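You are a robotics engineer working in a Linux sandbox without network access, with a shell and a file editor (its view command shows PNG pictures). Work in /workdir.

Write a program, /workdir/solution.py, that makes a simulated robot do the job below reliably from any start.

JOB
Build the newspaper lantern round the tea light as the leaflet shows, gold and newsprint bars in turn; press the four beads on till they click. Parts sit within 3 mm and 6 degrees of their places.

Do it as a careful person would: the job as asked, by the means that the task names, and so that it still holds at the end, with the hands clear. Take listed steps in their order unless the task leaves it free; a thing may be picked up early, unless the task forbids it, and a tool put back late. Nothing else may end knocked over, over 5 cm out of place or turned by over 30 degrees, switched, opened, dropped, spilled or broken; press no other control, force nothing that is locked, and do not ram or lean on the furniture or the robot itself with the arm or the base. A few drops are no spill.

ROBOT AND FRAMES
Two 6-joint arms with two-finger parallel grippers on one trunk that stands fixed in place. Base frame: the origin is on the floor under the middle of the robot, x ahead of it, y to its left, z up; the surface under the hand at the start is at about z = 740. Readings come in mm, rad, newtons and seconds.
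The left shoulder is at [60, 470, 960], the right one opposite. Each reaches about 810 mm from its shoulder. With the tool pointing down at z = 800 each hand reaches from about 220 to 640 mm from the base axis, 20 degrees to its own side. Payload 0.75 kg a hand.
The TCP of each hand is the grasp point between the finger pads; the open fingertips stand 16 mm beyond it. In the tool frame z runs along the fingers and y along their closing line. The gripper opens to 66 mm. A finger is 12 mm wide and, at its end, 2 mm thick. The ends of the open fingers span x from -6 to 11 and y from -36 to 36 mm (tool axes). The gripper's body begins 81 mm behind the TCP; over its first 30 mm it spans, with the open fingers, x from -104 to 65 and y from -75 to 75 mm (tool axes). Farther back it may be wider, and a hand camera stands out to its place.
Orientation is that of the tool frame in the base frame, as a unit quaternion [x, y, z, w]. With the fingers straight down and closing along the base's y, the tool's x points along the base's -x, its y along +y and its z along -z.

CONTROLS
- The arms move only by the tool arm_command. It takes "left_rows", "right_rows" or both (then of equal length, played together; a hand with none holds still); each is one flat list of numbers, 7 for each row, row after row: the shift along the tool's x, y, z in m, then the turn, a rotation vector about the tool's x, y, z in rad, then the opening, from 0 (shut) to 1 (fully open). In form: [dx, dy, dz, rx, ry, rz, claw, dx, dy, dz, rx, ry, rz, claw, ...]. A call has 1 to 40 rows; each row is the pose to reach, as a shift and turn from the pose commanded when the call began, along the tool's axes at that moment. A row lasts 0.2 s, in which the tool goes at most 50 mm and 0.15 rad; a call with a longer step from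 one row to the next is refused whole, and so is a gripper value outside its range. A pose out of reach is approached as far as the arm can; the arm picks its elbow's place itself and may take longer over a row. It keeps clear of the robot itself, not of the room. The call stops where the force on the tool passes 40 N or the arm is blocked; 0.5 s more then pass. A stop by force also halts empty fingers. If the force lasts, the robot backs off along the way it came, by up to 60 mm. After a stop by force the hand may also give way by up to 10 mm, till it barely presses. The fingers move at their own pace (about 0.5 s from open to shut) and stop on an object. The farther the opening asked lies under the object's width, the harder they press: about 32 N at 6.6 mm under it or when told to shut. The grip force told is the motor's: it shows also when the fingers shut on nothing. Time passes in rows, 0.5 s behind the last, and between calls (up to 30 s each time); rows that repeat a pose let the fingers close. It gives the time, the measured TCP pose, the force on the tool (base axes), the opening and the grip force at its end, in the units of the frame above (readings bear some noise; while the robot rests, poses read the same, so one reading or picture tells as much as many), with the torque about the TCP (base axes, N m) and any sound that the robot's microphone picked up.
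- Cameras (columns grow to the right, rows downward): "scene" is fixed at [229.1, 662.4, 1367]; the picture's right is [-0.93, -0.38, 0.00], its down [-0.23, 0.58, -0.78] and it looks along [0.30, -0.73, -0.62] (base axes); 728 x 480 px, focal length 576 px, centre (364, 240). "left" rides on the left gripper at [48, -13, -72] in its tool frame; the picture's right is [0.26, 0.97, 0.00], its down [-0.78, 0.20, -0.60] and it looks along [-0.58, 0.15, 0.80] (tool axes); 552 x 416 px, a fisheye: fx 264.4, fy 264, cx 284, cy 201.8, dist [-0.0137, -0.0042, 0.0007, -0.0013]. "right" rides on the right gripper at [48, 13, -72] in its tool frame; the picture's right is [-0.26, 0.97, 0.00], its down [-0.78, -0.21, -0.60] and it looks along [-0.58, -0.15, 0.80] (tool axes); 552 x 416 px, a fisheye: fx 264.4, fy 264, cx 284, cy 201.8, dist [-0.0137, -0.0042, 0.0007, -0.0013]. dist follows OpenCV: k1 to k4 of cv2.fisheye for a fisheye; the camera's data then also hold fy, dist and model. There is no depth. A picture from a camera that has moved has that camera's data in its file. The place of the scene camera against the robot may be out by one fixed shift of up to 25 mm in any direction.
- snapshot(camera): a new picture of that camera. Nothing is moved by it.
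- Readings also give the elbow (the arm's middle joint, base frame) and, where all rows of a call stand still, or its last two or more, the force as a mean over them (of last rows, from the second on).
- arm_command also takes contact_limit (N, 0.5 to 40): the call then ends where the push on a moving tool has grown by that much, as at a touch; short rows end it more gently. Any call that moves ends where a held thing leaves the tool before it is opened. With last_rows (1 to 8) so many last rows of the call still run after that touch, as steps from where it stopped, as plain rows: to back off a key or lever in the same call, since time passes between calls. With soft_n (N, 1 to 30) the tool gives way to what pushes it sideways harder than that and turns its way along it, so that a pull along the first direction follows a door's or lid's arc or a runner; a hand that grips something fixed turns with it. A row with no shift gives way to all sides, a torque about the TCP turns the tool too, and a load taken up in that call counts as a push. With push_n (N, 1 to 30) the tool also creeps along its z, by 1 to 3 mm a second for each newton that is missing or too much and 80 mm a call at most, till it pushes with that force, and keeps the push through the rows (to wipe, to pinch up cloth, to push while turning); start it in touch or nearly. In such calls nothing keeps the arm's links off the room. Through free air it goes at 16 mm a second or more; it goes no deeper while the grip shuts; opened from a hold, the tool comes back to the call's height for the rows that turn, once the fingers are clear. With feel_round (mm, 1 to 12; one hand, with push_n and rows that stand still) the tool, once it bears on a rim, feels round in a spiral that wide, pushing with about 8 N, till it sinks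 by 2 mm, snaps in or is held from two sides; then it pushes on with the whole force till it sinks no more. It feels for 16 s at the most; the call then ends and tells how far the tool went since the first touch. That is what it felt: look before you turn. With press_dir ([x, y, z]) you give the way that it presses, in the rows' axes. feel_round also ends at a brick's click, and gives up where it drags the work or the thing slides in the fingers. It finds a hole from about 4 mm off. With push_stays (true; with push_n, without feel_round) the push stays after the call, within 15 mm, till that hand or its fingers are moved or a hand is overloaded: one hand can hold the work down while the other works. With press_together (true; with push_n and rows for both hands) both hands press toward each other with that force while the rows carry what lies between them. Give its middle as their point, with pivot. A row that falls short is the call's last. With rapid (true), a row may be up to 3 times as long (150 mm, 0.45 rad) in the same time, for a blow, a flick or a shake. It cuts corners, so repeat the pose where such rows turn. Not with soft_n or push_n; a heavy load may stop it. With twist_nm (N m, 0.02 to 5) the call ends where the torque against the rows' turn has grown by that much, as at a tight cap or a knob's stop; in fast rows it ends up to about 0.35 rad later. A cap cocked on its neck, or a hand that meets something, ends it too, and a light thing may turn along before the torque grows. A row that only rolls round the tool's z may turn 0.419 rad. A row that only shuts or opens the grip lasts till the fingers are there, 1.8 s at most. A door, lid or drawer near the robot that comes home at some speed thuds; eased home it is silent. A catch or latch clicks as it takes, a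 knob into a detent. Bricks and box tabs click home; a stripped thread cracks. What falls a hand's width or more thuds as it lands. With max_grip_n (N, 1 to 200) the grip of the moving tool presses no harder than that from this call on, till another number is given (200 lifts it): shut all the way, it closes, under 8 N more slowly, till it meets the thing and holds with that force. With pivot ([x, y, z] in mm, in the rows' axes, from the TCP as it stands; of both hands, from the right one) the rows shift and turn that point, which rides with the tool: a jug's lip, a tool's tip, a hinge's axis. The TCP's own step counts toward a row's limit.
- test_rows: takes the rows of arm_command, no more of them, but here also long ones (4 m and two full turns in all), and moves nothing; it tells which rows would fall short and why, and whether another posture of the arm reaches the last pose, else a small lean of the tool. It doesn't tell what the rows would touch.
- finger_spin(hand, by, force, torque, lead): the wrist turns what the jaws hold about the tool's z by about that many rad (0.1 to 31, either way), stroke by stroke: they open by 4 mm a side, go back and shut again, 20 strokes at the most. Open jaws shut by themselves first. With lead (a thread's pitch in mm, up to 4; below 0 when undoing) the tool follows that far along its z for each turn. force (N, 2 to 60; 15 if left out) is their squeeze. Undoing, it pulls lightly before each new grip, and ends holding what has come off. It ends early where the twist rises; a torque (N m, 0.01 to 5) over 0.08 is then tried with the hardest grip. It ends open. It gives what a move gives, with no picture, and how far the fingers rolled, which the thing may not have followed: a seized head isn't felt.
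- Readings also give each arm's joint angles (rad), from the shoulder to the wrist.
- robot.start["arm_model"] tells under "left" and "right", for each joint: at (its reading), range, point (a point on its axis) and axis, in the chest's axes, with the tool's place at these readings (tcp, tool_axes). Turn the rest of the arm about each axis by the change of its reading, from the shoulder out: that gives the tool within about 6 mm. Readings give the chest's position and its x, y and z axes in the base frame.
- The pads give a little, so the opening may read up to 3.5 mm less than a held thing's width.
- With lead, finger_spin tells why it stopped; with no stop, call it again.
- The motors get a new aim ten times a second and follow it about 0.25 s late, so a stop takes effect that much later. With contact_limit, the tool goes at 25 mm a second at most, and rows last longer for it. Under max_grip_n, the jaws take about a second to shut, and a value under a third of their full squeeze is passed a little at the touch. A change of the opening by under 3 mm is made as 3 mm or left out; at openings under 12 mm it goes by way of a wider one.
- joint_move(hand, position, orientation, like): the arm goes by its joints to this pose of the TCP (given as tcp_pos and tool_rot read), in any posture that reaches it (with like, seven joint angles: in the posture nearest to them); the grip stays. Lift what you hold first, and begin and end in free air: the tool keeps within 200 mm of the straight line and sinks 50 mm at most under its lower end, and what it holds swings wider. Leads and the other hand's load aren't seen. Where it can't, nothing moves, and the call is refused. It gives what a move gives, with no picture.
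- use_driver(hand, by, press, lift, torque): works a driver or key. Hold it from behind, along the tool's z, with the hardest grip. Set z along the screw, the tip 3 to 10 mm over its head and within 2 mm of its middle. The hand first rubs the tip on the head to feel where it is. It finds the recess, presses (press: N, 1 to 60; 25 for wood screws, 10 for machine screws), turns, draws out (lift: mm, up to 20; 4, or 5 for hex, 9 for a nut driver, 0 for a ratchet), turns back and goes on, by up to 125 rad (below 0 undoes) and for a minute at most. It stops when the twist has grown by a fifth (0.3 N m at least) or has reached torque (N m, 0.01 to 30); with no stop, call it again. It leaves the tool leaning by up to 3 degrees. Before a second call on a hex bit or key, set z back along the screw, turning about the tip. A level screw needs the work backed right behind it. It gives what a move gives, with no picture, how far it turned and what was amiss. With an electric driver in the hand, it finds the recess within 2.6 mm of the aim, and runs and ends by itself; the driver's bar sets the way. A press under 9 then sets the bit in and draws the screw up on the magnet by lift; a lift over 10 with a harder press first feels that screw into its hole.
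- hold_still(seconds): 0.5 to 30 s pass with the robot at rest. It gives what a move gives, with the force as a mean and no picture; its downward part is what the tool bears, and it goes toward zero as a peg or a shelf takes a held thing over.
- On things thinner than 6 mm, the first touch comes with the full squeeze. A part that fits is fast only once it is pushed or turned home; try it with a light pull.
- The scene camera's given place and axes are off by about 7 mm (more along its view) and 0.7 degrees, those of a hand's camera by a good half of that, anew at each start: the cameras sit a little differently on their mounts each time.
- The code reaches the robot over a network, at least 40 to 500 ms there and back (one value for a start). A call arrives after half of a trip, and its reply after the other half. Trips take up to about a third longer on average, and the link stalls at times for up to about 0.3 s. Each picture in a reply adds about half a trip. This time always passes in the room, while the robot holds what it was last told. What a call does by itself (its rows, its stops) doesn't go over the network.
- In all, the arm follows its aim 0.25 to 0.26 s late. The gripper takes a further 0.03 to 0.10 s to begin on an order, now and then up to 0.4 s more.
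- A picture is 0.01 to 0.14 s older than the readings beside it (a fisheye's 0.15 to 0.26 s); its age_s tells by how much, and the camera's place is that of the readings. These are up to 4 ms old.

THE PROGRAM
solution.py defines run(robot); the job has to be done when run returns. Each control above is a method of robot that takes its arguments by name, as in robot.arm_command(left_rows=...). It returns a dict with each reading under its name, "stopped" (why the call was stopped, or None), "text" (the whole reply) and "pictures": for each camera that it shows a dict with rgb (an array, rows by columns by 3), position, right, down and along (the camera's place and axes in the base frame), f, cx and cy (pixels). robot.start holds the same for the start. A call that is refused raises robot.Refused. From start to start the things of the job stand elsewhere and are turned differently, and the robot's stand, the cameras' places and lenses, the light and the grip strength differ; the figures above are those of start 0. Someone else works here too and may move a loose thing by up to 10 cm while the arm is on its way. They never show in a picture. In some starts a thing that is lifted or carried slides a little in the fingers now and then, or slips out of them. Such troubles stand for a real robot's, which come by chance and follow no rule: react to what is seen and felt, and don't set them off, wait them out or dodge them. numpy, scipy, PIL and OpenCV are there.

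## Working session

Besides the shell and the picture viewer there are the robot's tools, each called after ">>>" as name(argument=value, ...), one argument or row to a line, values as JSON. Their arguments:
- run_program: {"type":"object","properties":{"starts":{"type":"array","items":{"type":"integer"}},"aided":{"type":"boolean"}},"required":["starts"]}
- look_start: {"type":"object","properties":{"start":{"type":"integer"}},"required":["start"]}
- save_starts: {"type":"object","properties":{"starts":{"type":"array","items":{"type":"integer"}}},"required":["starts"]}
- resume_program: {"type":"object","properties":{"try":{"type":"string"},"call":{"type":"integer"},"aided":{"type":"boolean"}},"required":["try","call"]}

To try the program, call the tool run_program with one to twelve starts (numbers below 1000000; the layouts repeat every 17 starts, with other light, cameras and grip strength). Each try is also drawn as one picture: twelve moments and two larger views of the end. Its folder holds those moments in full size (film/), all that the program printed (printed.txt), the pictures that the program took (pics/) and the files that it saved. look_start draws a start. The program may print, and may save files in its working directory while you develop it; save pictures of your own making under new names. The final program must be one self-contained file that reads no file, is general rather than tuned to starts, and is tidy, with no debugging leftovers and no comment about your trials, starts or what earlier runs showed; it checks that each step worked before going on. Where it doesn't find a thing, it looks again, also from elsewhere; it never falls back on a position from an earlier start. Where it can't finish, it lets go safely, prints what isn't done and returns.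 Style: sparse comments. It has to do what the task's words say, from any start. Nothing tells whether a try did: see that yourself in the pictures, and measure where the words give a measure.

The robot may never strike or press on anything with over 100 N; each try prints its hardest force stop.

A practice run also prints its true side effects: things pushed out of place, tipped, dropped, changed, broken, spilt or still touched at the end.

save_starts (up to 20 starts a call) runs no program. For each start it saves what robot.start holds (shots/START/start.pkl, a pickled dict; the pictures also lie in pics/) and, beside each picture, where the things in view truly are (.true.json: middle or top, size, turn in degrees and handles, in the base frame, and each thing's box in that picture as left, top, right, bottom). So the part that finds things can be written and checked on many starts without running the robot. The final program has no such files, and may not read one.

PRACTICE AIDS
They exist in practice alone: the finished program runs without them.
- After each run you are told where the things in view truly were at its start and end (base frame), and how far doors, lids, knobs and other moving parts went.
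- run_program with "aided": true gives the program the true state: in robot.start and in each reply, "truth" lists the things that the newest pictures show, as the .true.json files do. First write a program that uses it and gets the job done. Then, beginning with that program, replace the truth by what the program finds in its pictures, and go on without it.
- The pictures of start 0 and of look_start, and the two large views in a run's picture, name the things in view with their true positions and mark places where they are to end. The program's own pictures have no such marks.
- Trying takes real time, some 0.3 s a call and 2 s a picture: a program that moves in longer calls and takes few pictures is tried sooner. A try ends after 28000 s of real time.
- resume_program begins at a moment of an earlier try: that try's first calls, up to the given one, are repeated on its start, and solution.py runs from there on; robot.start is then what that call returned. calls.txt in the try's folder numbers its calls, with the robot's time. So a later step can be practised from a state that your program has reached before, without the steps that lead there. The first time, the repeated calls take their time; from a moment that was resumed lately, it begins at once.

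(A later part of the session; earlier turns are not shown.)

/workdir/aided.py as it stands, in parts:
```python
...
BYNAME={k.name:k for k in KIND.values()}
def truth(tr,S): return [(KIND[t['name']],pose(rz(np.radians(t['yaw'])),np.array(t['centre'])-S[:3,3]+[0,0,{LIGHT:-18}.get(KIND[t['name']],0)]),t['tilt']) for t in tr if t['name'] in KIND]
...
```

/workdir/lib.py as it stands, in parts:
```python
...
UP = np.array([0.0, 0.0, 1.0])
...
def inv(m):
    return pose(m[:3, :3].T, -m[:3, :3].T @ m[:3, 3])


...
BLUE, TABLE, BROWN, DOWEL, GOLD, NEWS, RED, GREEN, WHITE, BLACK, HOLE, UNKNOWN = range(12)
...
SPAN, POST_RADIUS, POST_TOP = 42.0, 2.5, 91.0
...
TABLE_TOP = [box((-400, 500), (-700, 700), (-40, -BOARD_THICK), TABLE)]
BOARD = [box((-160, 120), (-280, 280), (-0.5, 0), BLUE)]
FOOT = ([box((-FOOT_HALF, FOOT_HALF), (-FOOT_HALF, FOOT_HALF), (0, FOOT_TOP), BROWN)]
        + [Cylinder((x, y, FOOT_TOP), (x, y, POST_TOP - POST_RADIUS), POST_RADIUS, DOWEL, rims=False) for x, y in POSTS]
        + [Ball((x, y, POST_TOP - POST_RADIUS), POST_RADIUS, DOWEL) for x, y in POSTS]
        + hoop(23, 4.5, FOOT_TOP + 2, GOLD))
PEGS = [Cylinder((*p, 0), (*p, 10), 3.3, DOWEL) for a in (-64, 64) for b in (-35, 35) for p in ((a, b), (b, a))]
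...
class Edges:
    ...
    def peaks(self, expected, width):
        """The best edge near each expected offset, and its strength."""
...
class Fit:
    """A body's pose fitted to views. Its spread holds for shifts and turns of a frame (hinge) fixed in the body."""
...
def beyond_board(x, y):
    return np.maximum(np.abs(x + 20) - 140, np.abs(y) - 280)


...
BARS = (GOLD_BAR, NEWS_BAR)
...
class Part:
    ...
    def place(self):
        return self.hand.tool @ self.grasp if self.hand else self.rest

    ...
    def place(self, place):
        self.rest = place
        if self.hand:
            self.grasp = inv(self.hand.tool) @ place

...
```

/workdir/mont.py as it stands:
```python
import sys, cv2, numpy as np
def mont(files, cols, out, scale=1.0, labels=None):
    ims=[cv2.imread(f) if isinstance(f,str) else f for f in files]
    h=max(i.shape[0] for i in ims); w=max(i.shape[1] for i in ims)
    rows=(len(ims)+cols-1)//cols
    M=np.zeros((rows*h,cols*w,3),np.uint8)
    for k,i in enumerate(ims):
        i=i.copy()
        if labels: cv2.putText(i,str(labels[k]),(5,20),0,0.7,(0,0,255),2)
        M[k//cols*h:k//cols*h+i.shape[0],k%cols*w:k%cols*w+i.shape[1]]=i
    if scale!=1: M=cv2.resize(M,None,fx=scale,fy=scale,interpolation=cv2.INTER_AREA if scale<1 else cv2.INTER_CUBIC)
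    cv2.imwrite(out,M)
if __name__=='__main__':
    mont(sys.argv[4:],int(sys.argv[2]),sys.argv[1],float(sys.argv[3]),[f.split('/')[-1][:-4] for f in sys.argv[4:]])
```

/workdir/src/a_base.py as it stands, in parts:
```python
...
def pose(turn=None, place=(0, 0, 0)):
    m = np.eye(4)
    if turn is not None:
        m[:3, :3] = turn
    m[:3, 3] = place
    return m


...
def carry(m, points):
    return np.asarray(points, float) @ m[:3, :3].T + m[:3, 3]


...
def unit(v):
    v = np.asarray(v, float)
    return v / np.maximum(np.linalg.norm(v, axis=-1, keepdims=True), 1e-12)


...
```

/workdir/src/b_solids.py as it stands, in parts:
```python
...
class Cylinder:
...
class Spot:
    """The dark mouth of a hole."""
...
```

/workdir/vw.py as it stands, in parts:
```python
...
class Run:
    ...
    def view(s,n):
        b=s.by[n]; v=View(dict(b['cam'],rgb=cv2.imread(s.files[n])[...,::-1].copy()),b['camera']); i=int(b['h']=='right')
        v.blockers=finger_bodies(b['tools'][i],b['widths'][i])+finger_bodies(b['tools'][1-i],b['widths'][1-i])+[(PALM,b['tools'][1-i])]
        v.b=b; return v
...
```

View /workdir/v/a.png

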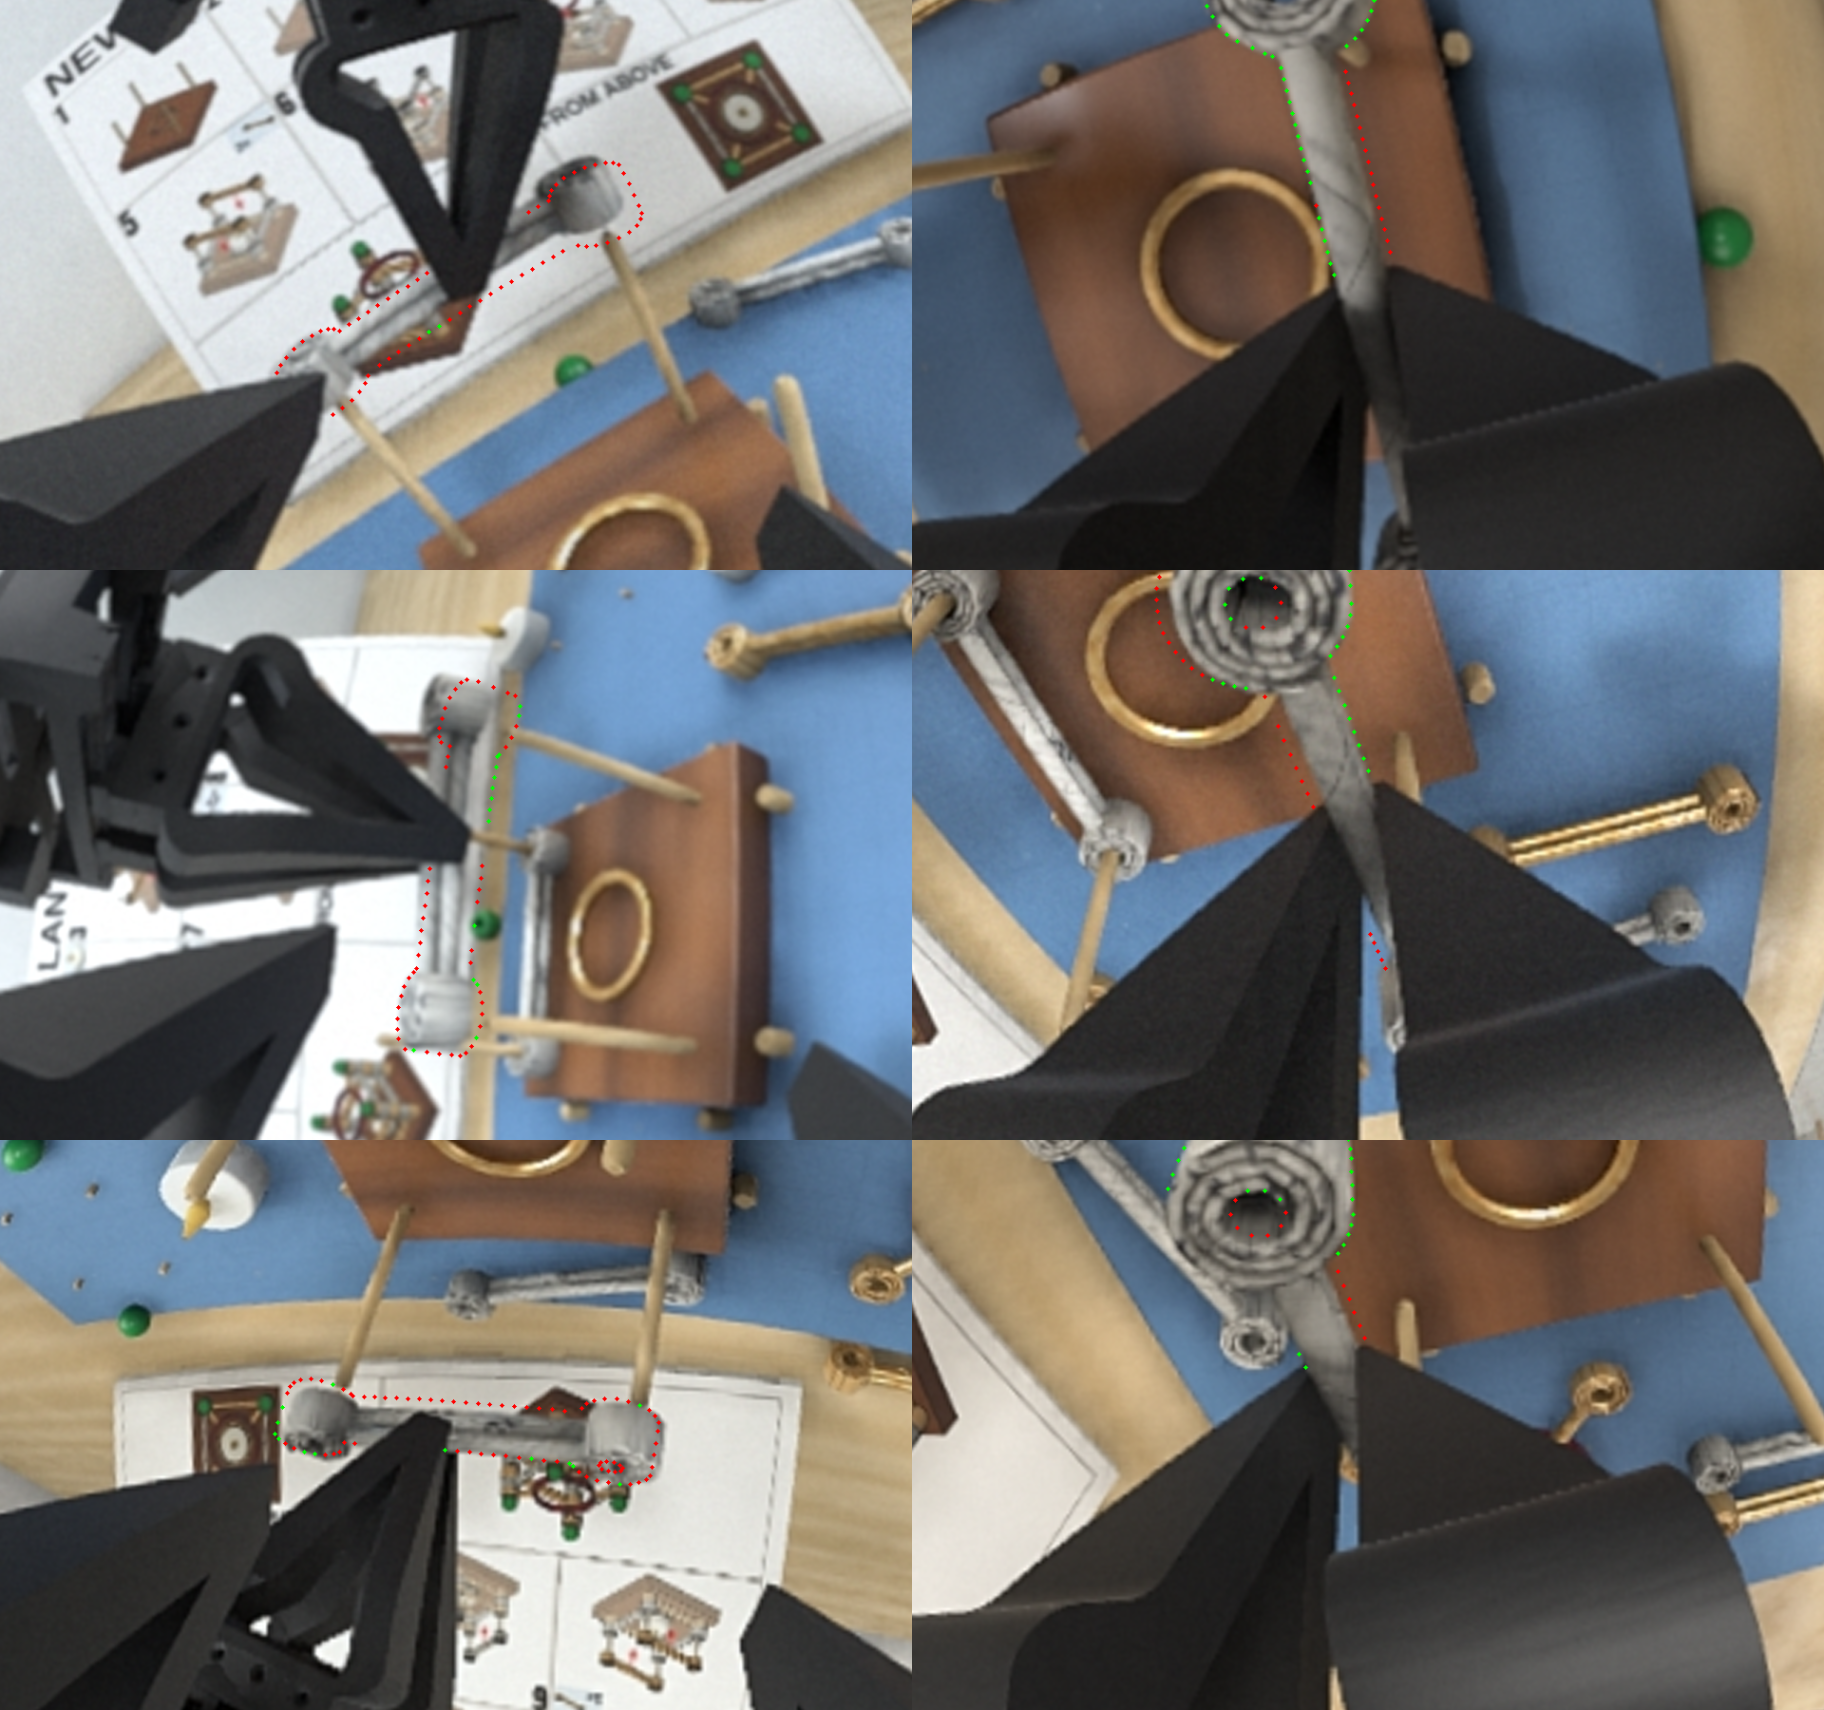

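```bash
cd /workdir && cat > t34.py <<'E'
from vw import *
import collections
def shape(stuff,eye=10,half=7,rod=3.5,zr=3.5,hole=2.9):
    return ([Cylinder((x, 0, -half), (x, 0, half), eye, stuff) for x in (-SPAN, SPAN)]
             + [Cylinder((-33, 0, z), (33, 0, z), rod, stuff, rims=False) for z in (-zr, zr)]
             + [Spot((x, 0, half * side), side * UP, hole) for x in (-SPAN, SPAN) for side in (-1, 1)])
import sys
par=[float(x) for x in sys.argv[1:]]
res=collections.defaultdict(list); cnt=0
for run in ('024_start19','024_start18','024_start23','024_start25'):
    R=Run(run)
    for n in sorted(R.files):
        if n not in R.by or n>400: continue
        b=R.by[n]; eye=b['camera'][:3,3]; v=None
        for k,p,t in truth(b['truth'],b['S']):
            d=np.linalg.norm(p[:3,3]-eye)
            if k in BARS and t<3 and d<170 and unit(p[:3,3]-eye)@b['camera'][:3,2]>0.75 and (p[2,3]>15 or beyond_board(*p[:2,3])<-50):
                v=v or R.view(n); S=shape(k.shape[0].stuff,*par)
                others=[(BYNAME[a].shape,q) for a,q,hh in b['parts'] if np.linalg.norm(q[:3,3]-p[:3,3])>10]+[(TABLE_TOP,pose()),(BOARD,pose()),(FOOT+PEGS,b['foot'])]
                f=Fit([(v,S,v.blockers+others)],p,[2,2,0.7,0.01,0.01,0.02],(10,5,4))
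                if f.cover<0.5 or f.count<30: continue
                e=f.edges[0]; P=carry(inv(f.place),e.points); O=e.outs@f.place[:3,:3]; m=f.misses/e.scale; cnt+=1
                ok=(abs(f.misses)<3.5)&(e.peaks(np.zeros(len(m)),2)[1]>0.5)
                for q,o,x,inner in zip(P[ok],O[ok],m[ok],e.inner[ok]):
                    g='hole' if inner==HOLE else ('rod' if abs(q[0])<31 else ('eyeside' if abs(q[2])<6 else 'eyerim'))
                    g+=('' if g in('hole','eyeside') else ' up' if o[2]>0.45 else ' dn' if o[2]<-0.45 else ' side')
                    res[(k.name[:4],g,'air' if p[2,3]>60 else 'low')].append(x)
print(cnt)
for key in sorted(res):
    if len(res[key])>30: print(key,len(res[key]),np.percentile(res[key],[25,50,75]))
E
time python t34.py
```

```text
75
('gold', 'eyerim dn', 'air') 45 [-0.07 -0.02  0.01]
('gold', 'eyerim side', 'air') 75 [-0.33 -0.08  0.13]
('gold', 'eyerim side', 'low') 131 [-0.72 -0.21 -0.02]
('gold', 'eyerim up', 'air') 47 [-0.53  0.    0.26]
('gold', 'eyerim up', 'low') 125 [-0.25 -0.05  0.16]
('gold', 'eyeside', 'air') 79 [-0.04  0.03  0.09]
('gold', 'eyeside', 'low') 107 [-0.37 -0.14  0.09]
('gold', 'hole', 'air') 31 [0.26 0.71 1.03]
('gold', 'hole', 'low') 80 [-0.07  0.47  0.94]
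('gold', 'rod side', 'low') 136 [-0.86 -0.7  -0.07]
('gold', 'rod up', 'low') 131 [-0.13  0.08  0.26]
('news', 'eyerim dn', 'air') 78 [-0.09 -0.04  0.03]
('news', 'eyerim dn', 'low') 33 [-0.88 -0.67  0.21]
('news', 'eyerim side', 'air') 607 [-0.26 -0.09  0.01]
('news', 'eyerim side', 'low') 467 [-0.38 -0.16 -0.01]
('news', 'eyerim up', 'air') 178 [-0.32 -0.07  0.11]
('news', 'eyerim up', 'low') 261 [-0.27 -0.02  0.1 ]
('news', 'eyeside', 'air') 216 [-0.01  0.09  0.19]
('news', 'eyeside', 'low') 243 [-0.12  0.05  0.22]
('news', 'hole', 'air') 146 [-0.12  0.77  1.02]
('news', 'hole', 'low') 97 [-0.18  0.02  0.53]
('news', 'rod dn', 'low') 258 [-1.42 -0.94 -0.12]
('news', 'rod side', 'air') 578 [-1.04 -0.11 -0.01]
('news', 'rod side', 'low') 818 [-1.02 -0.26 -0.02]
('news', 'rod up', 'low') 378 [-0.18 -0.05 -0.  ]
real	0m4.609s
user	0m4.530s
sys	0m0.149s
```

```bash
cd /workdir && python t34.py 10 6.8 3.0 3.6 3.35; python t34.py 10 6.7 2.95 3.3 3.4
```

```text
77
('gold', 'eyerim dn', 'air') 45 [-0.07 -0.02  0.01]
('gold', 'eyerim side', 'air') 74 [-0.34 -0.07  0.12]
('gold', 'eyerim side', 'low') 150 [-0.68 -0.18  0.01]
('gold', 'eyerim up', 'air') 56 [-0.34  0.11  0.38]
('gold', 'eyerim up', 'low') 122 [-0.3  -0.1   0.08]
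('gold', 'eyeside', 'air') 77 [-0.08  0.02  0.07]
('gold', 'eyeside', 'low') 107 [-0.38 -0.08  0.15]
('gold', 'hole', 'low') 89 [-0.28  0.15  0.58]
('gold', 'rod side', 'low') 126 [-0.29 -0.03  0.04]
('gold', 'rod up', 'low') 129 [-0.01  0.3   0.49]
('news', 'eyerim dn', 'air') 78 [-0.05 -0.01  0.07]
('news', 'eyerim dn', 'low') 91 [-0.38 -0.22 -0.11]
('news', 'eyerim side', 'air') 596 [-0.24 -0.05  0.04]
('news', 'eyerim side', 'low') 567 [-0.54 -0.15  0.07]
('news', 'eyerim up', 'air') 184 [-0.24 -0.01  0.2 ]
('news', 'eyerim up', 'low') 287 [-0.43 -0.1   0.07]
('news', 'eyeside', 'air') 221 [-0.02  0.08  0.16]
('news', 'eyeside', 'low') 257 [-0.24  0.06  0.31]
('news', 'hole', 'air') 175 [-0.18  0.4   0.75]
('news', 'hole', 'low') 155 [-0.47 -0.13  0.32]
('news', 'rod dn', 'low') 356 [-0.71 -0.27 -0.  ]
('news', 'rod side', 'air') 571 [-0.15 -0.05  0.03]
('news', 'rod side', 'low') 953 [-0.2  -0.08  0.  ]
('news', 'rod up', 'low') 356 [-0.14 -0.07  0.01]
82
('gold', 'eyerim dn', 'air') 45 [-0.06 -0.01  0.01]
('gold', 'eyerim dn', 'low') 34 [-0.14 -0.04  0.04]
('gold', 'eyerim side', 'air') 71 [-0.32 -0.08  0.14]
('gold', 'eyerim side', 'low') 154 [-0.68 -0.2   0.02]
('gold', 'eyerim up', 'air') 54 [-0.25  0.13  0.38]
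('gold', 'eyerim up', 'low') 122 [-0.29 -0.08  0.08]
('gold', 'eyeside', 'air') 75 [-0.08  0.02  0.07]
('gold', 'eyeside', 'low') 104 [-0.33 -0.09  0.15]
('gold', 'hole', 'low') 89 [-0.28  0.1   0.52]
('gold', 'rod dn', 'low') 41 [-1.95  0.04  0.1 ]
('gold', 'rod side', 'low') 138 [-0.21 -0.01  0.13]
('gold', 'rod up', 'low') 127 [0.11 0.46 0.72]
('news', 'eyerim dn', 'air') 76 [-0.04  0.    0.07]
('news', 'eyerim dn', 'low') 122 [-0.22 -0.01  0.06]
('news', 'eyerim side', 'air') 598 [-0.23 -0.04  0.04]
('news', 'eyerim side', 'low') 723 [-0.63 -0.19  0.07]
('news', 'eyerim up', 'air') 186 [-0.22  0.02  0.27]
('news', 'eyerim up', 'low') 368 [-0.45 -0.1   0.07]
('news', 'eyeside', 'air') 220 [-0.02  0.07  0.15]
('news', 'eyeside', 'low') 297 [-0.4   0.03  0.29]
('news', 'hole', 'air') 174 [-0.19  0.38  0.69]
('news', 'hole', 'low') 198 [-0.4  -0.06  0.51]
('news', 'rod dn', 'low') 365 [-0.26 -0.12  0.11]
('news', 'rod side', 'air') 576 [-0.07  0.02  0.11]
('news', 'rod side', 'low') 1186 [-0.16 -0.02  0.06]
('news', 'rod up', 'low') 358 [-0.08 -0.01  0.08]
```

```bash
cd /workdir && wc -l src/*.py && cat src/a_base.py src/b_solids.py src/c_models.py
```

```text
  104 src/a_base.py
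  144 src/b_solids.py
   37 src/c_models.py
  164 src/d_view.py
  221 src/e_arm.py
   85 src/f_room.py
  124 src/g_kinds.py
  138 src/h_see.py
  190 src/i_cell.py
  115 src/j_find.py
  406 src/k_job.py
 1728 total
"""Builds the newspaper lantern: tea light, four layers of bars, crown, four beads.

The hand cameras do all the seeing: outlines of solid models are fitted to their pictures, which
tells where the parts are and how far each arm truly is from its readings. Units are mm and rad.
"""
import re
from contextlib import suppress
from functools import partial
from operator import itemgetter

import cv2
import numpy as np
from scipy.ndimage import gaussian_filter1d
from scipy.optimize import linear_sum_assignment
from scipy.spatial import ConvexHull, cKDTree
from scipy.spatial.distance import cdist
from scipy.spatial.transform import Rotation

TAU = 2 * np.pi
UP = np.array([0.0, 0.0, 1.0])
first = itemgetter(0)
log = print  # DEV


# ---------------------------------------------------------------- rigid motions

def rot(vector):
    return Rotation.from_rotvec(vector).as_matrix()


def rotvec(matrix):
    return Rotation.from_matrix(matrix[:3, :3]).as_rotvec()


def rx(a):
    c, s = np.cos(a), np.sin(a)
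    return np.array([[1, 0, 0], [0, c, -s], [0, s, c]])


def ry(a):
    c, s = np.cos(a), np.sin(a)
    return np.array([[c, 0, s], [0, 1, 0], [-s, 0, c]])


def rz(a):
    c, s = np.cos(a), np.sin(a)
    return np.array([[c, -s, 0], [s, c, 0], [0, 0, 1]])


def pose(turn=None, place=(0, 0, 0)):
    m = np.eye(4)
    if turn is not None:
        m[:3, :3] = turn
    m[:3, 3] = place
    return m


def shift(x=0.0, y=0.0, z=0.0):
    return pose(None, (x, y, z))


def inv(m):
    return pose(m[:3, :3].T, -m[:3, :3].T @ m[:3, 3])


def carry(m, points):
    return np.asarray(points, float) @ m[:3, :3].T + m[:3, 3]


def twist(m):
    return np.r_[m[:3, 3], rotvec(m)]


def untwist(t):
    return pose(rot(t[3:]), t[:3])


def unit(v):
    v = np.asarray(v, float)
    return v / np.maximum(np.linalg.norm(v, axis=-1, keepdims=True), 1e-12)


def swing(a, b):
    """The least turn that takes direction a to direction b."""
    axis = np.cross(a, b)
    if np.linalg.norm(axis) < 1e-9:
        axis = np.cross(a, np.roll(a, 1) + [0.3, 0, 0])
    return rot(unit(axis) * np.arccos(np.clip(np.dot(unit(a), unit(b)), -1, 1)))


def yaw_of(m):
    return np.arctan2(m[1, 0], m[0, 0])


def roll_of(m):
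    return np.arctan2(m[2, 1], m[2, 2])


def tilt_of(m):
    return np.arccos(np.clip(m[2, 2], -1, 1))


def wrap(angle, period=TAU):
    return (angle + period / 2) % period - period / 2


# ---------------------------------------------------------------- solids

class Cylinder:
    def __init__(self, start, end, radius, stuff, rims=True):
        start, end = np.array(start, float), np.array(end, float)
        self.centre, self.axis = (start + end) / 2, unit(end - start)
        self.half, self.radius = np.linalg.norm(end - start) / 2, radius
        self.stuff, self.rims = stuff, rims
        self.bound = np.hypot(self.half, radius)

    def hit(self, origin, rays):
        o = origin - self.centre
        oz, dz = o @ self.axis, rays @ self.axis
        dz = np.where(np.abs(dz) < 1e-9, 1e-9, dz)
        a = np.maximum(1 - dz * dz, 1e-12)
        b = rays @ o - oz * dz
        disc = b * b - a * (o @ o - oz * oz - self.radius ** 2)
        root = np.sqrt(np.maximum(disc, 0))
        t0, t1 = (-self.half - oz) / dz, (self.half - oz) / dz
        near = np.maximum((-b - root) / a, np.minimum(t0, t1))
        far = np.minimum((-b + root) / a, np.maximum(t0, t1))
        return np.where((disc > 0) & (near < far) & (near > 0), near, np.inf)

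    def outline(self, eye, step):
        o = eye - self.centre
        height = o @ self.axis
        flat = o - height * self.axis
        away = np.linalg.norm(flat)
        e1 = unit(flat) if away > 1e-6 else swing(UP, self.axis)[:, 0]
        e2 = np.cross(self.axis, e1)
        cos = min(self.radius / max(away, 1e-6), 1.0)
        points, tangents = [np.zeros((0, 3))], [np.zeros((0, 3))]
        if cos < 1:
            count = max(1, int(2 * self.half * away / (o @ o) / step))
            along = ((np.arange(count) + 0.5) / count * 2 - 1)[:, None] * self.half * self.axis
            for sign in (-1, 1):
                points.append(along + self.radius * (cos * e1 + sign * np.sqrt(1 - cos * cos) * e2))
                tangents.append(np.tile(self.axis, (count, 1)))
        if self.rims:
            count = max(8, int(TAU * self.radius / np.linalg.norm(o) / step))
            angles = (np.arange(count)[:, None] + 0.5) * TAU / count
            for sign in (-1, 1):
                a = angles[(np.cos(angles[:, 0]) > cos) != (sign * height > self.half)]
                points.append(self.radius * (np.cos(a) * e1 + np.sin(a) * e2) + sign * self.half * self.axis)
                tangents.append(np.cos(a) * e2 - np.sin(a) * e1)
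        return np.vstack(points) + self.centre, np.vstack(tangents)


class Ball:
    def __init__(self, centre, radius, stuff):
        self.centre, self.bound, self.stuff = np.array(centre, float), radius, stuff

    def hit(self, origin, rays):
        o = origin - self.centre
        b = rays @ o
        disc = b * b - o @ o + self.bound ** 2
        near = -b - np.sqrt(np.maximum(disc, 0))
        return np.where((disc > 0) & (near > 0), near, np.inf)

    def outline(self, eye, step):
        e1, e2, toward = swing(UP, eye - self.centre).T
        sin = min(self.bound / np.linalg.norm(eye - self.centre), 0.99)
        count = max(12, int(TAU * sin / step))
        a = np.arange(count)[:, None] * TAU / count
        rim = np.sqrt(1 - sin * sin) * (np.cos(a) * e1 + np.sin(a) * e2) + sin * toward
        return self.centre + self.bound * rim, np.cos(a) * e2 - np.sin(a) * e1


class Spot:
    """The dark mouth of a hole."""

    def __init__(self, centre, normal, radius):
        self.centre, self.axes, self.bound, self.stuff = np.array(centre, float), swing(UP, normal), radius, HOLE

    def hit(self, origin, rays):
        o, normal = origin - self.centre, self.axes[:, 2]
        depth = -(o @ normal) / np.minimum(rays @ normal, -1e-9)
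        return np.where((depth > 0) & (np.linalg.norm(o + depth[:, None] * rays, axis=1) < self.bound), depth - 0.1, np.inf)

    def outline(self, eye, step):
        e1, e2, normal = self.axes.T
        a = np.arange(10 if unit(eye - self.centre) @ normal > 0.4 else 0)[:, None] * TAU / 10
        return self.centre + self.bound * (np.cos(a) * e1 + np.sin(a) * e2), np.cos(a) * e2 - np.sin(a) * e1


class Hull:
    def __init__(self, corners, stuff):
        corners = np.array(corners, float)
        hull = ConvexHull(corners)
        self.corners, self.centre, self.stuff, self.planes = corners, corners.mean(0), stuff, hull.equations
        self.bound = np.linalg.norm(corners - self.centre, axis=1).max()
        self.edges = [(i, j, corners[np.delete(face, k)])
                      for i, face in enumerate(hull.simplices)
                      for k, j in enumerate(hull.neighbors[i]) if i < j]

    def hit(self, origin, rays):
        slope = rays @ self.planes[:, :3].T
        slope = np.where(np.abs(slope) < 1e-9, 1e-9, slope)
        t = -(self.planes[:, :3] @ origin + self.planes[:, 3]) / slope
        near, far = np.where(slope < 0, t, -np.inf).max(1), np.where(slope > 0, t, np.inf).min(1)
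        return np.where((near < far) & (near > 0), near, np.inf)

    def outline(self, eye, step):
        front = self.planes[:, :3] @ eye + self.planes[:, 3] > 0
        points, tangents = [np.zeros((0, 3))], [np.zeros((0, 3))]
        for i, j, (a, b) in self.edges:
            if front[i] != front[j]:
                share = np.linspace(0, 1, 33)
                rays = unit(a + share[:, None] * (b - a) - eye)
                swept = np.r_[0, np.cumsum(np.linalg.norm(np.diff(rays, axis=0), axis=1))]
                count = int(swept[-1] / step)
                share = np.interp((np.arange(count) + 0.5) / max(count, 1) * swept[-1], swept, share)
                points.append(a + share[:, None] * (b - a))
                tangents.append(np.tile(unit(b - a), (count, 1)))
        return np.vstack(points), np.vstack(tangents)


def box(xs, ys, zs, stuff):
    return Hull([(x, y, z) for x in xs for y in ys for z in zs], stuff)


def hoop(radius, thickness, z, stuff, count=20):
    a = np.arange(count + 1) * TAU / count
    p = np.c_[radius * np.cos(a), radius * np.sin(a), np.full(count + 1, z)]
    return [Cylinder(p[i], p[i + 1], thickness / 2, stuff, rims=False) for i in range(count)]


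def cast(bodies, origin, rays):
    """Depth, stuff and body index of what each ray meets first. A body is (solids, pose)."""
    depth = np.full(len(rays), np.inf)
    stuff, which = np.full(len(rays), UNKNOWN), np.full(len(rays), -1)
    for index, (solids, place) in enumerate(bodies):
        o, d = carry(inv(place), origin), rays @ place[:3, :3]
        for solid in solids:
            to = solid.centre - o
            near = np.flatnonzero(to @ to - np.maximum(d @ to, 0) ** 2 < solid.bound ** 2)
            if len(near):
                t = solid.hit(o, d[near])
                closer = t < depth[near]
                near = near[closer]
                depth[near], stuff[near], which[near] = t[closer], solid.stuff, index
    return depth, stuff, which


# ---------------------------------------------------------------- the things

BLUE, TABLE, BROWN, DOWEL, GOLD, NEWS, RED, GREEN, WHITE, BLACK, HOLE, UNKNOWN = range(12)
# Looks of each stuff against the blue board: log(R/G), log(B/G), log(G).
LOOKS = np.array([(0, 0, 0), (0.36, -0.44, 0.27), (0.59, -0.5, -0.37), (0.4, -0.48, -0.04),
                  (0.41, -0.52, -0.15), (0.25, -0.23, 0.06), (0.8, -0.04, -0.7), (-0.58, -0.68, -0.2),
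                  (0.23, -0.22, 0.37), (0.28, -0.24, -1.12), (0.38, -0.45, -1.3), (0.33, -0.38, 0.2)])

BOARD_THICK = 12.0
FOOT_HALF, FOOT_TOP = 60.0, 18.0
SPAN, POST_RADIUS, POST_TOP = 42.0, 2.5, 91.0
EYE_RADIUS, BAR_HEIGHT, BAR_WIDTH = 10.0, 14.0, 7.0
POSTS = np.array([(x, y) for x in (-SPAN, SPAN) for y in (-SPAN, SPAN)])

# The site frame lies on the board's top under the middle of the foot, x along the board's short side.
TABLE_TOP = [box((-400, 500), (-700, 700), (-40, -BOARD_THICK), TABLE)]
BOARD = [box((-160, 120), (-280, 280), (-0.5, 0), BLUE)]
FOOT = ([box((-FOOT_HALF, FOOT_HALF), (-FOOT_HALF, FOOT_HALF), (0, FOOT_TOP), BROWN)]
        + [Cylinder((x, y, FOOT_TOP), (x, y, POST_TOP - POST_RADIUS), POST_RADIUS, DOWEL, rims=False) for x, y in POSTS]
        + [Ball((x, y, POST_TOP - POST_RADIUS), POST_RADIUS, DOWEL) for x, y in POSTS]
        + hoop(23, 4.5, FOOT_TOP + 2, GOLD))
PEGS = [Cylinder((*p, 0), (*p, 10), 3.3, DOWEL) for a in (-64, 64) for b in (-35, 35) for p in ((a, b), (b, a))]


def finger(side, sections):
    return Hull([(x, side * y, z) for z, xs, ys in sections for x in xs for y in ys], BLACK)


FINGER_END = [(16, (-0.4, 9.4), (0, 0.8)), (-30, (-16.4, 19.1), (4.3, 20.1))]
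FINGER_ROOT = [(-30.5, (-17, 18), (4.4, 20)), (-46, (-22, 30), (5, 24)), (-56, (-24, 32), (5, 24)), (-80, (-20, 22), (5, 24))]
FINGERS = {side: [finger(side, FINGER_END), finger(side, FINGER_ROOT)] for side in (-1, 1)}


def finger_bodies(tool, width):
    return [(FINGERS[side], tool @ shift(y=side * width / 2)) for side in (-1, 1)]
```

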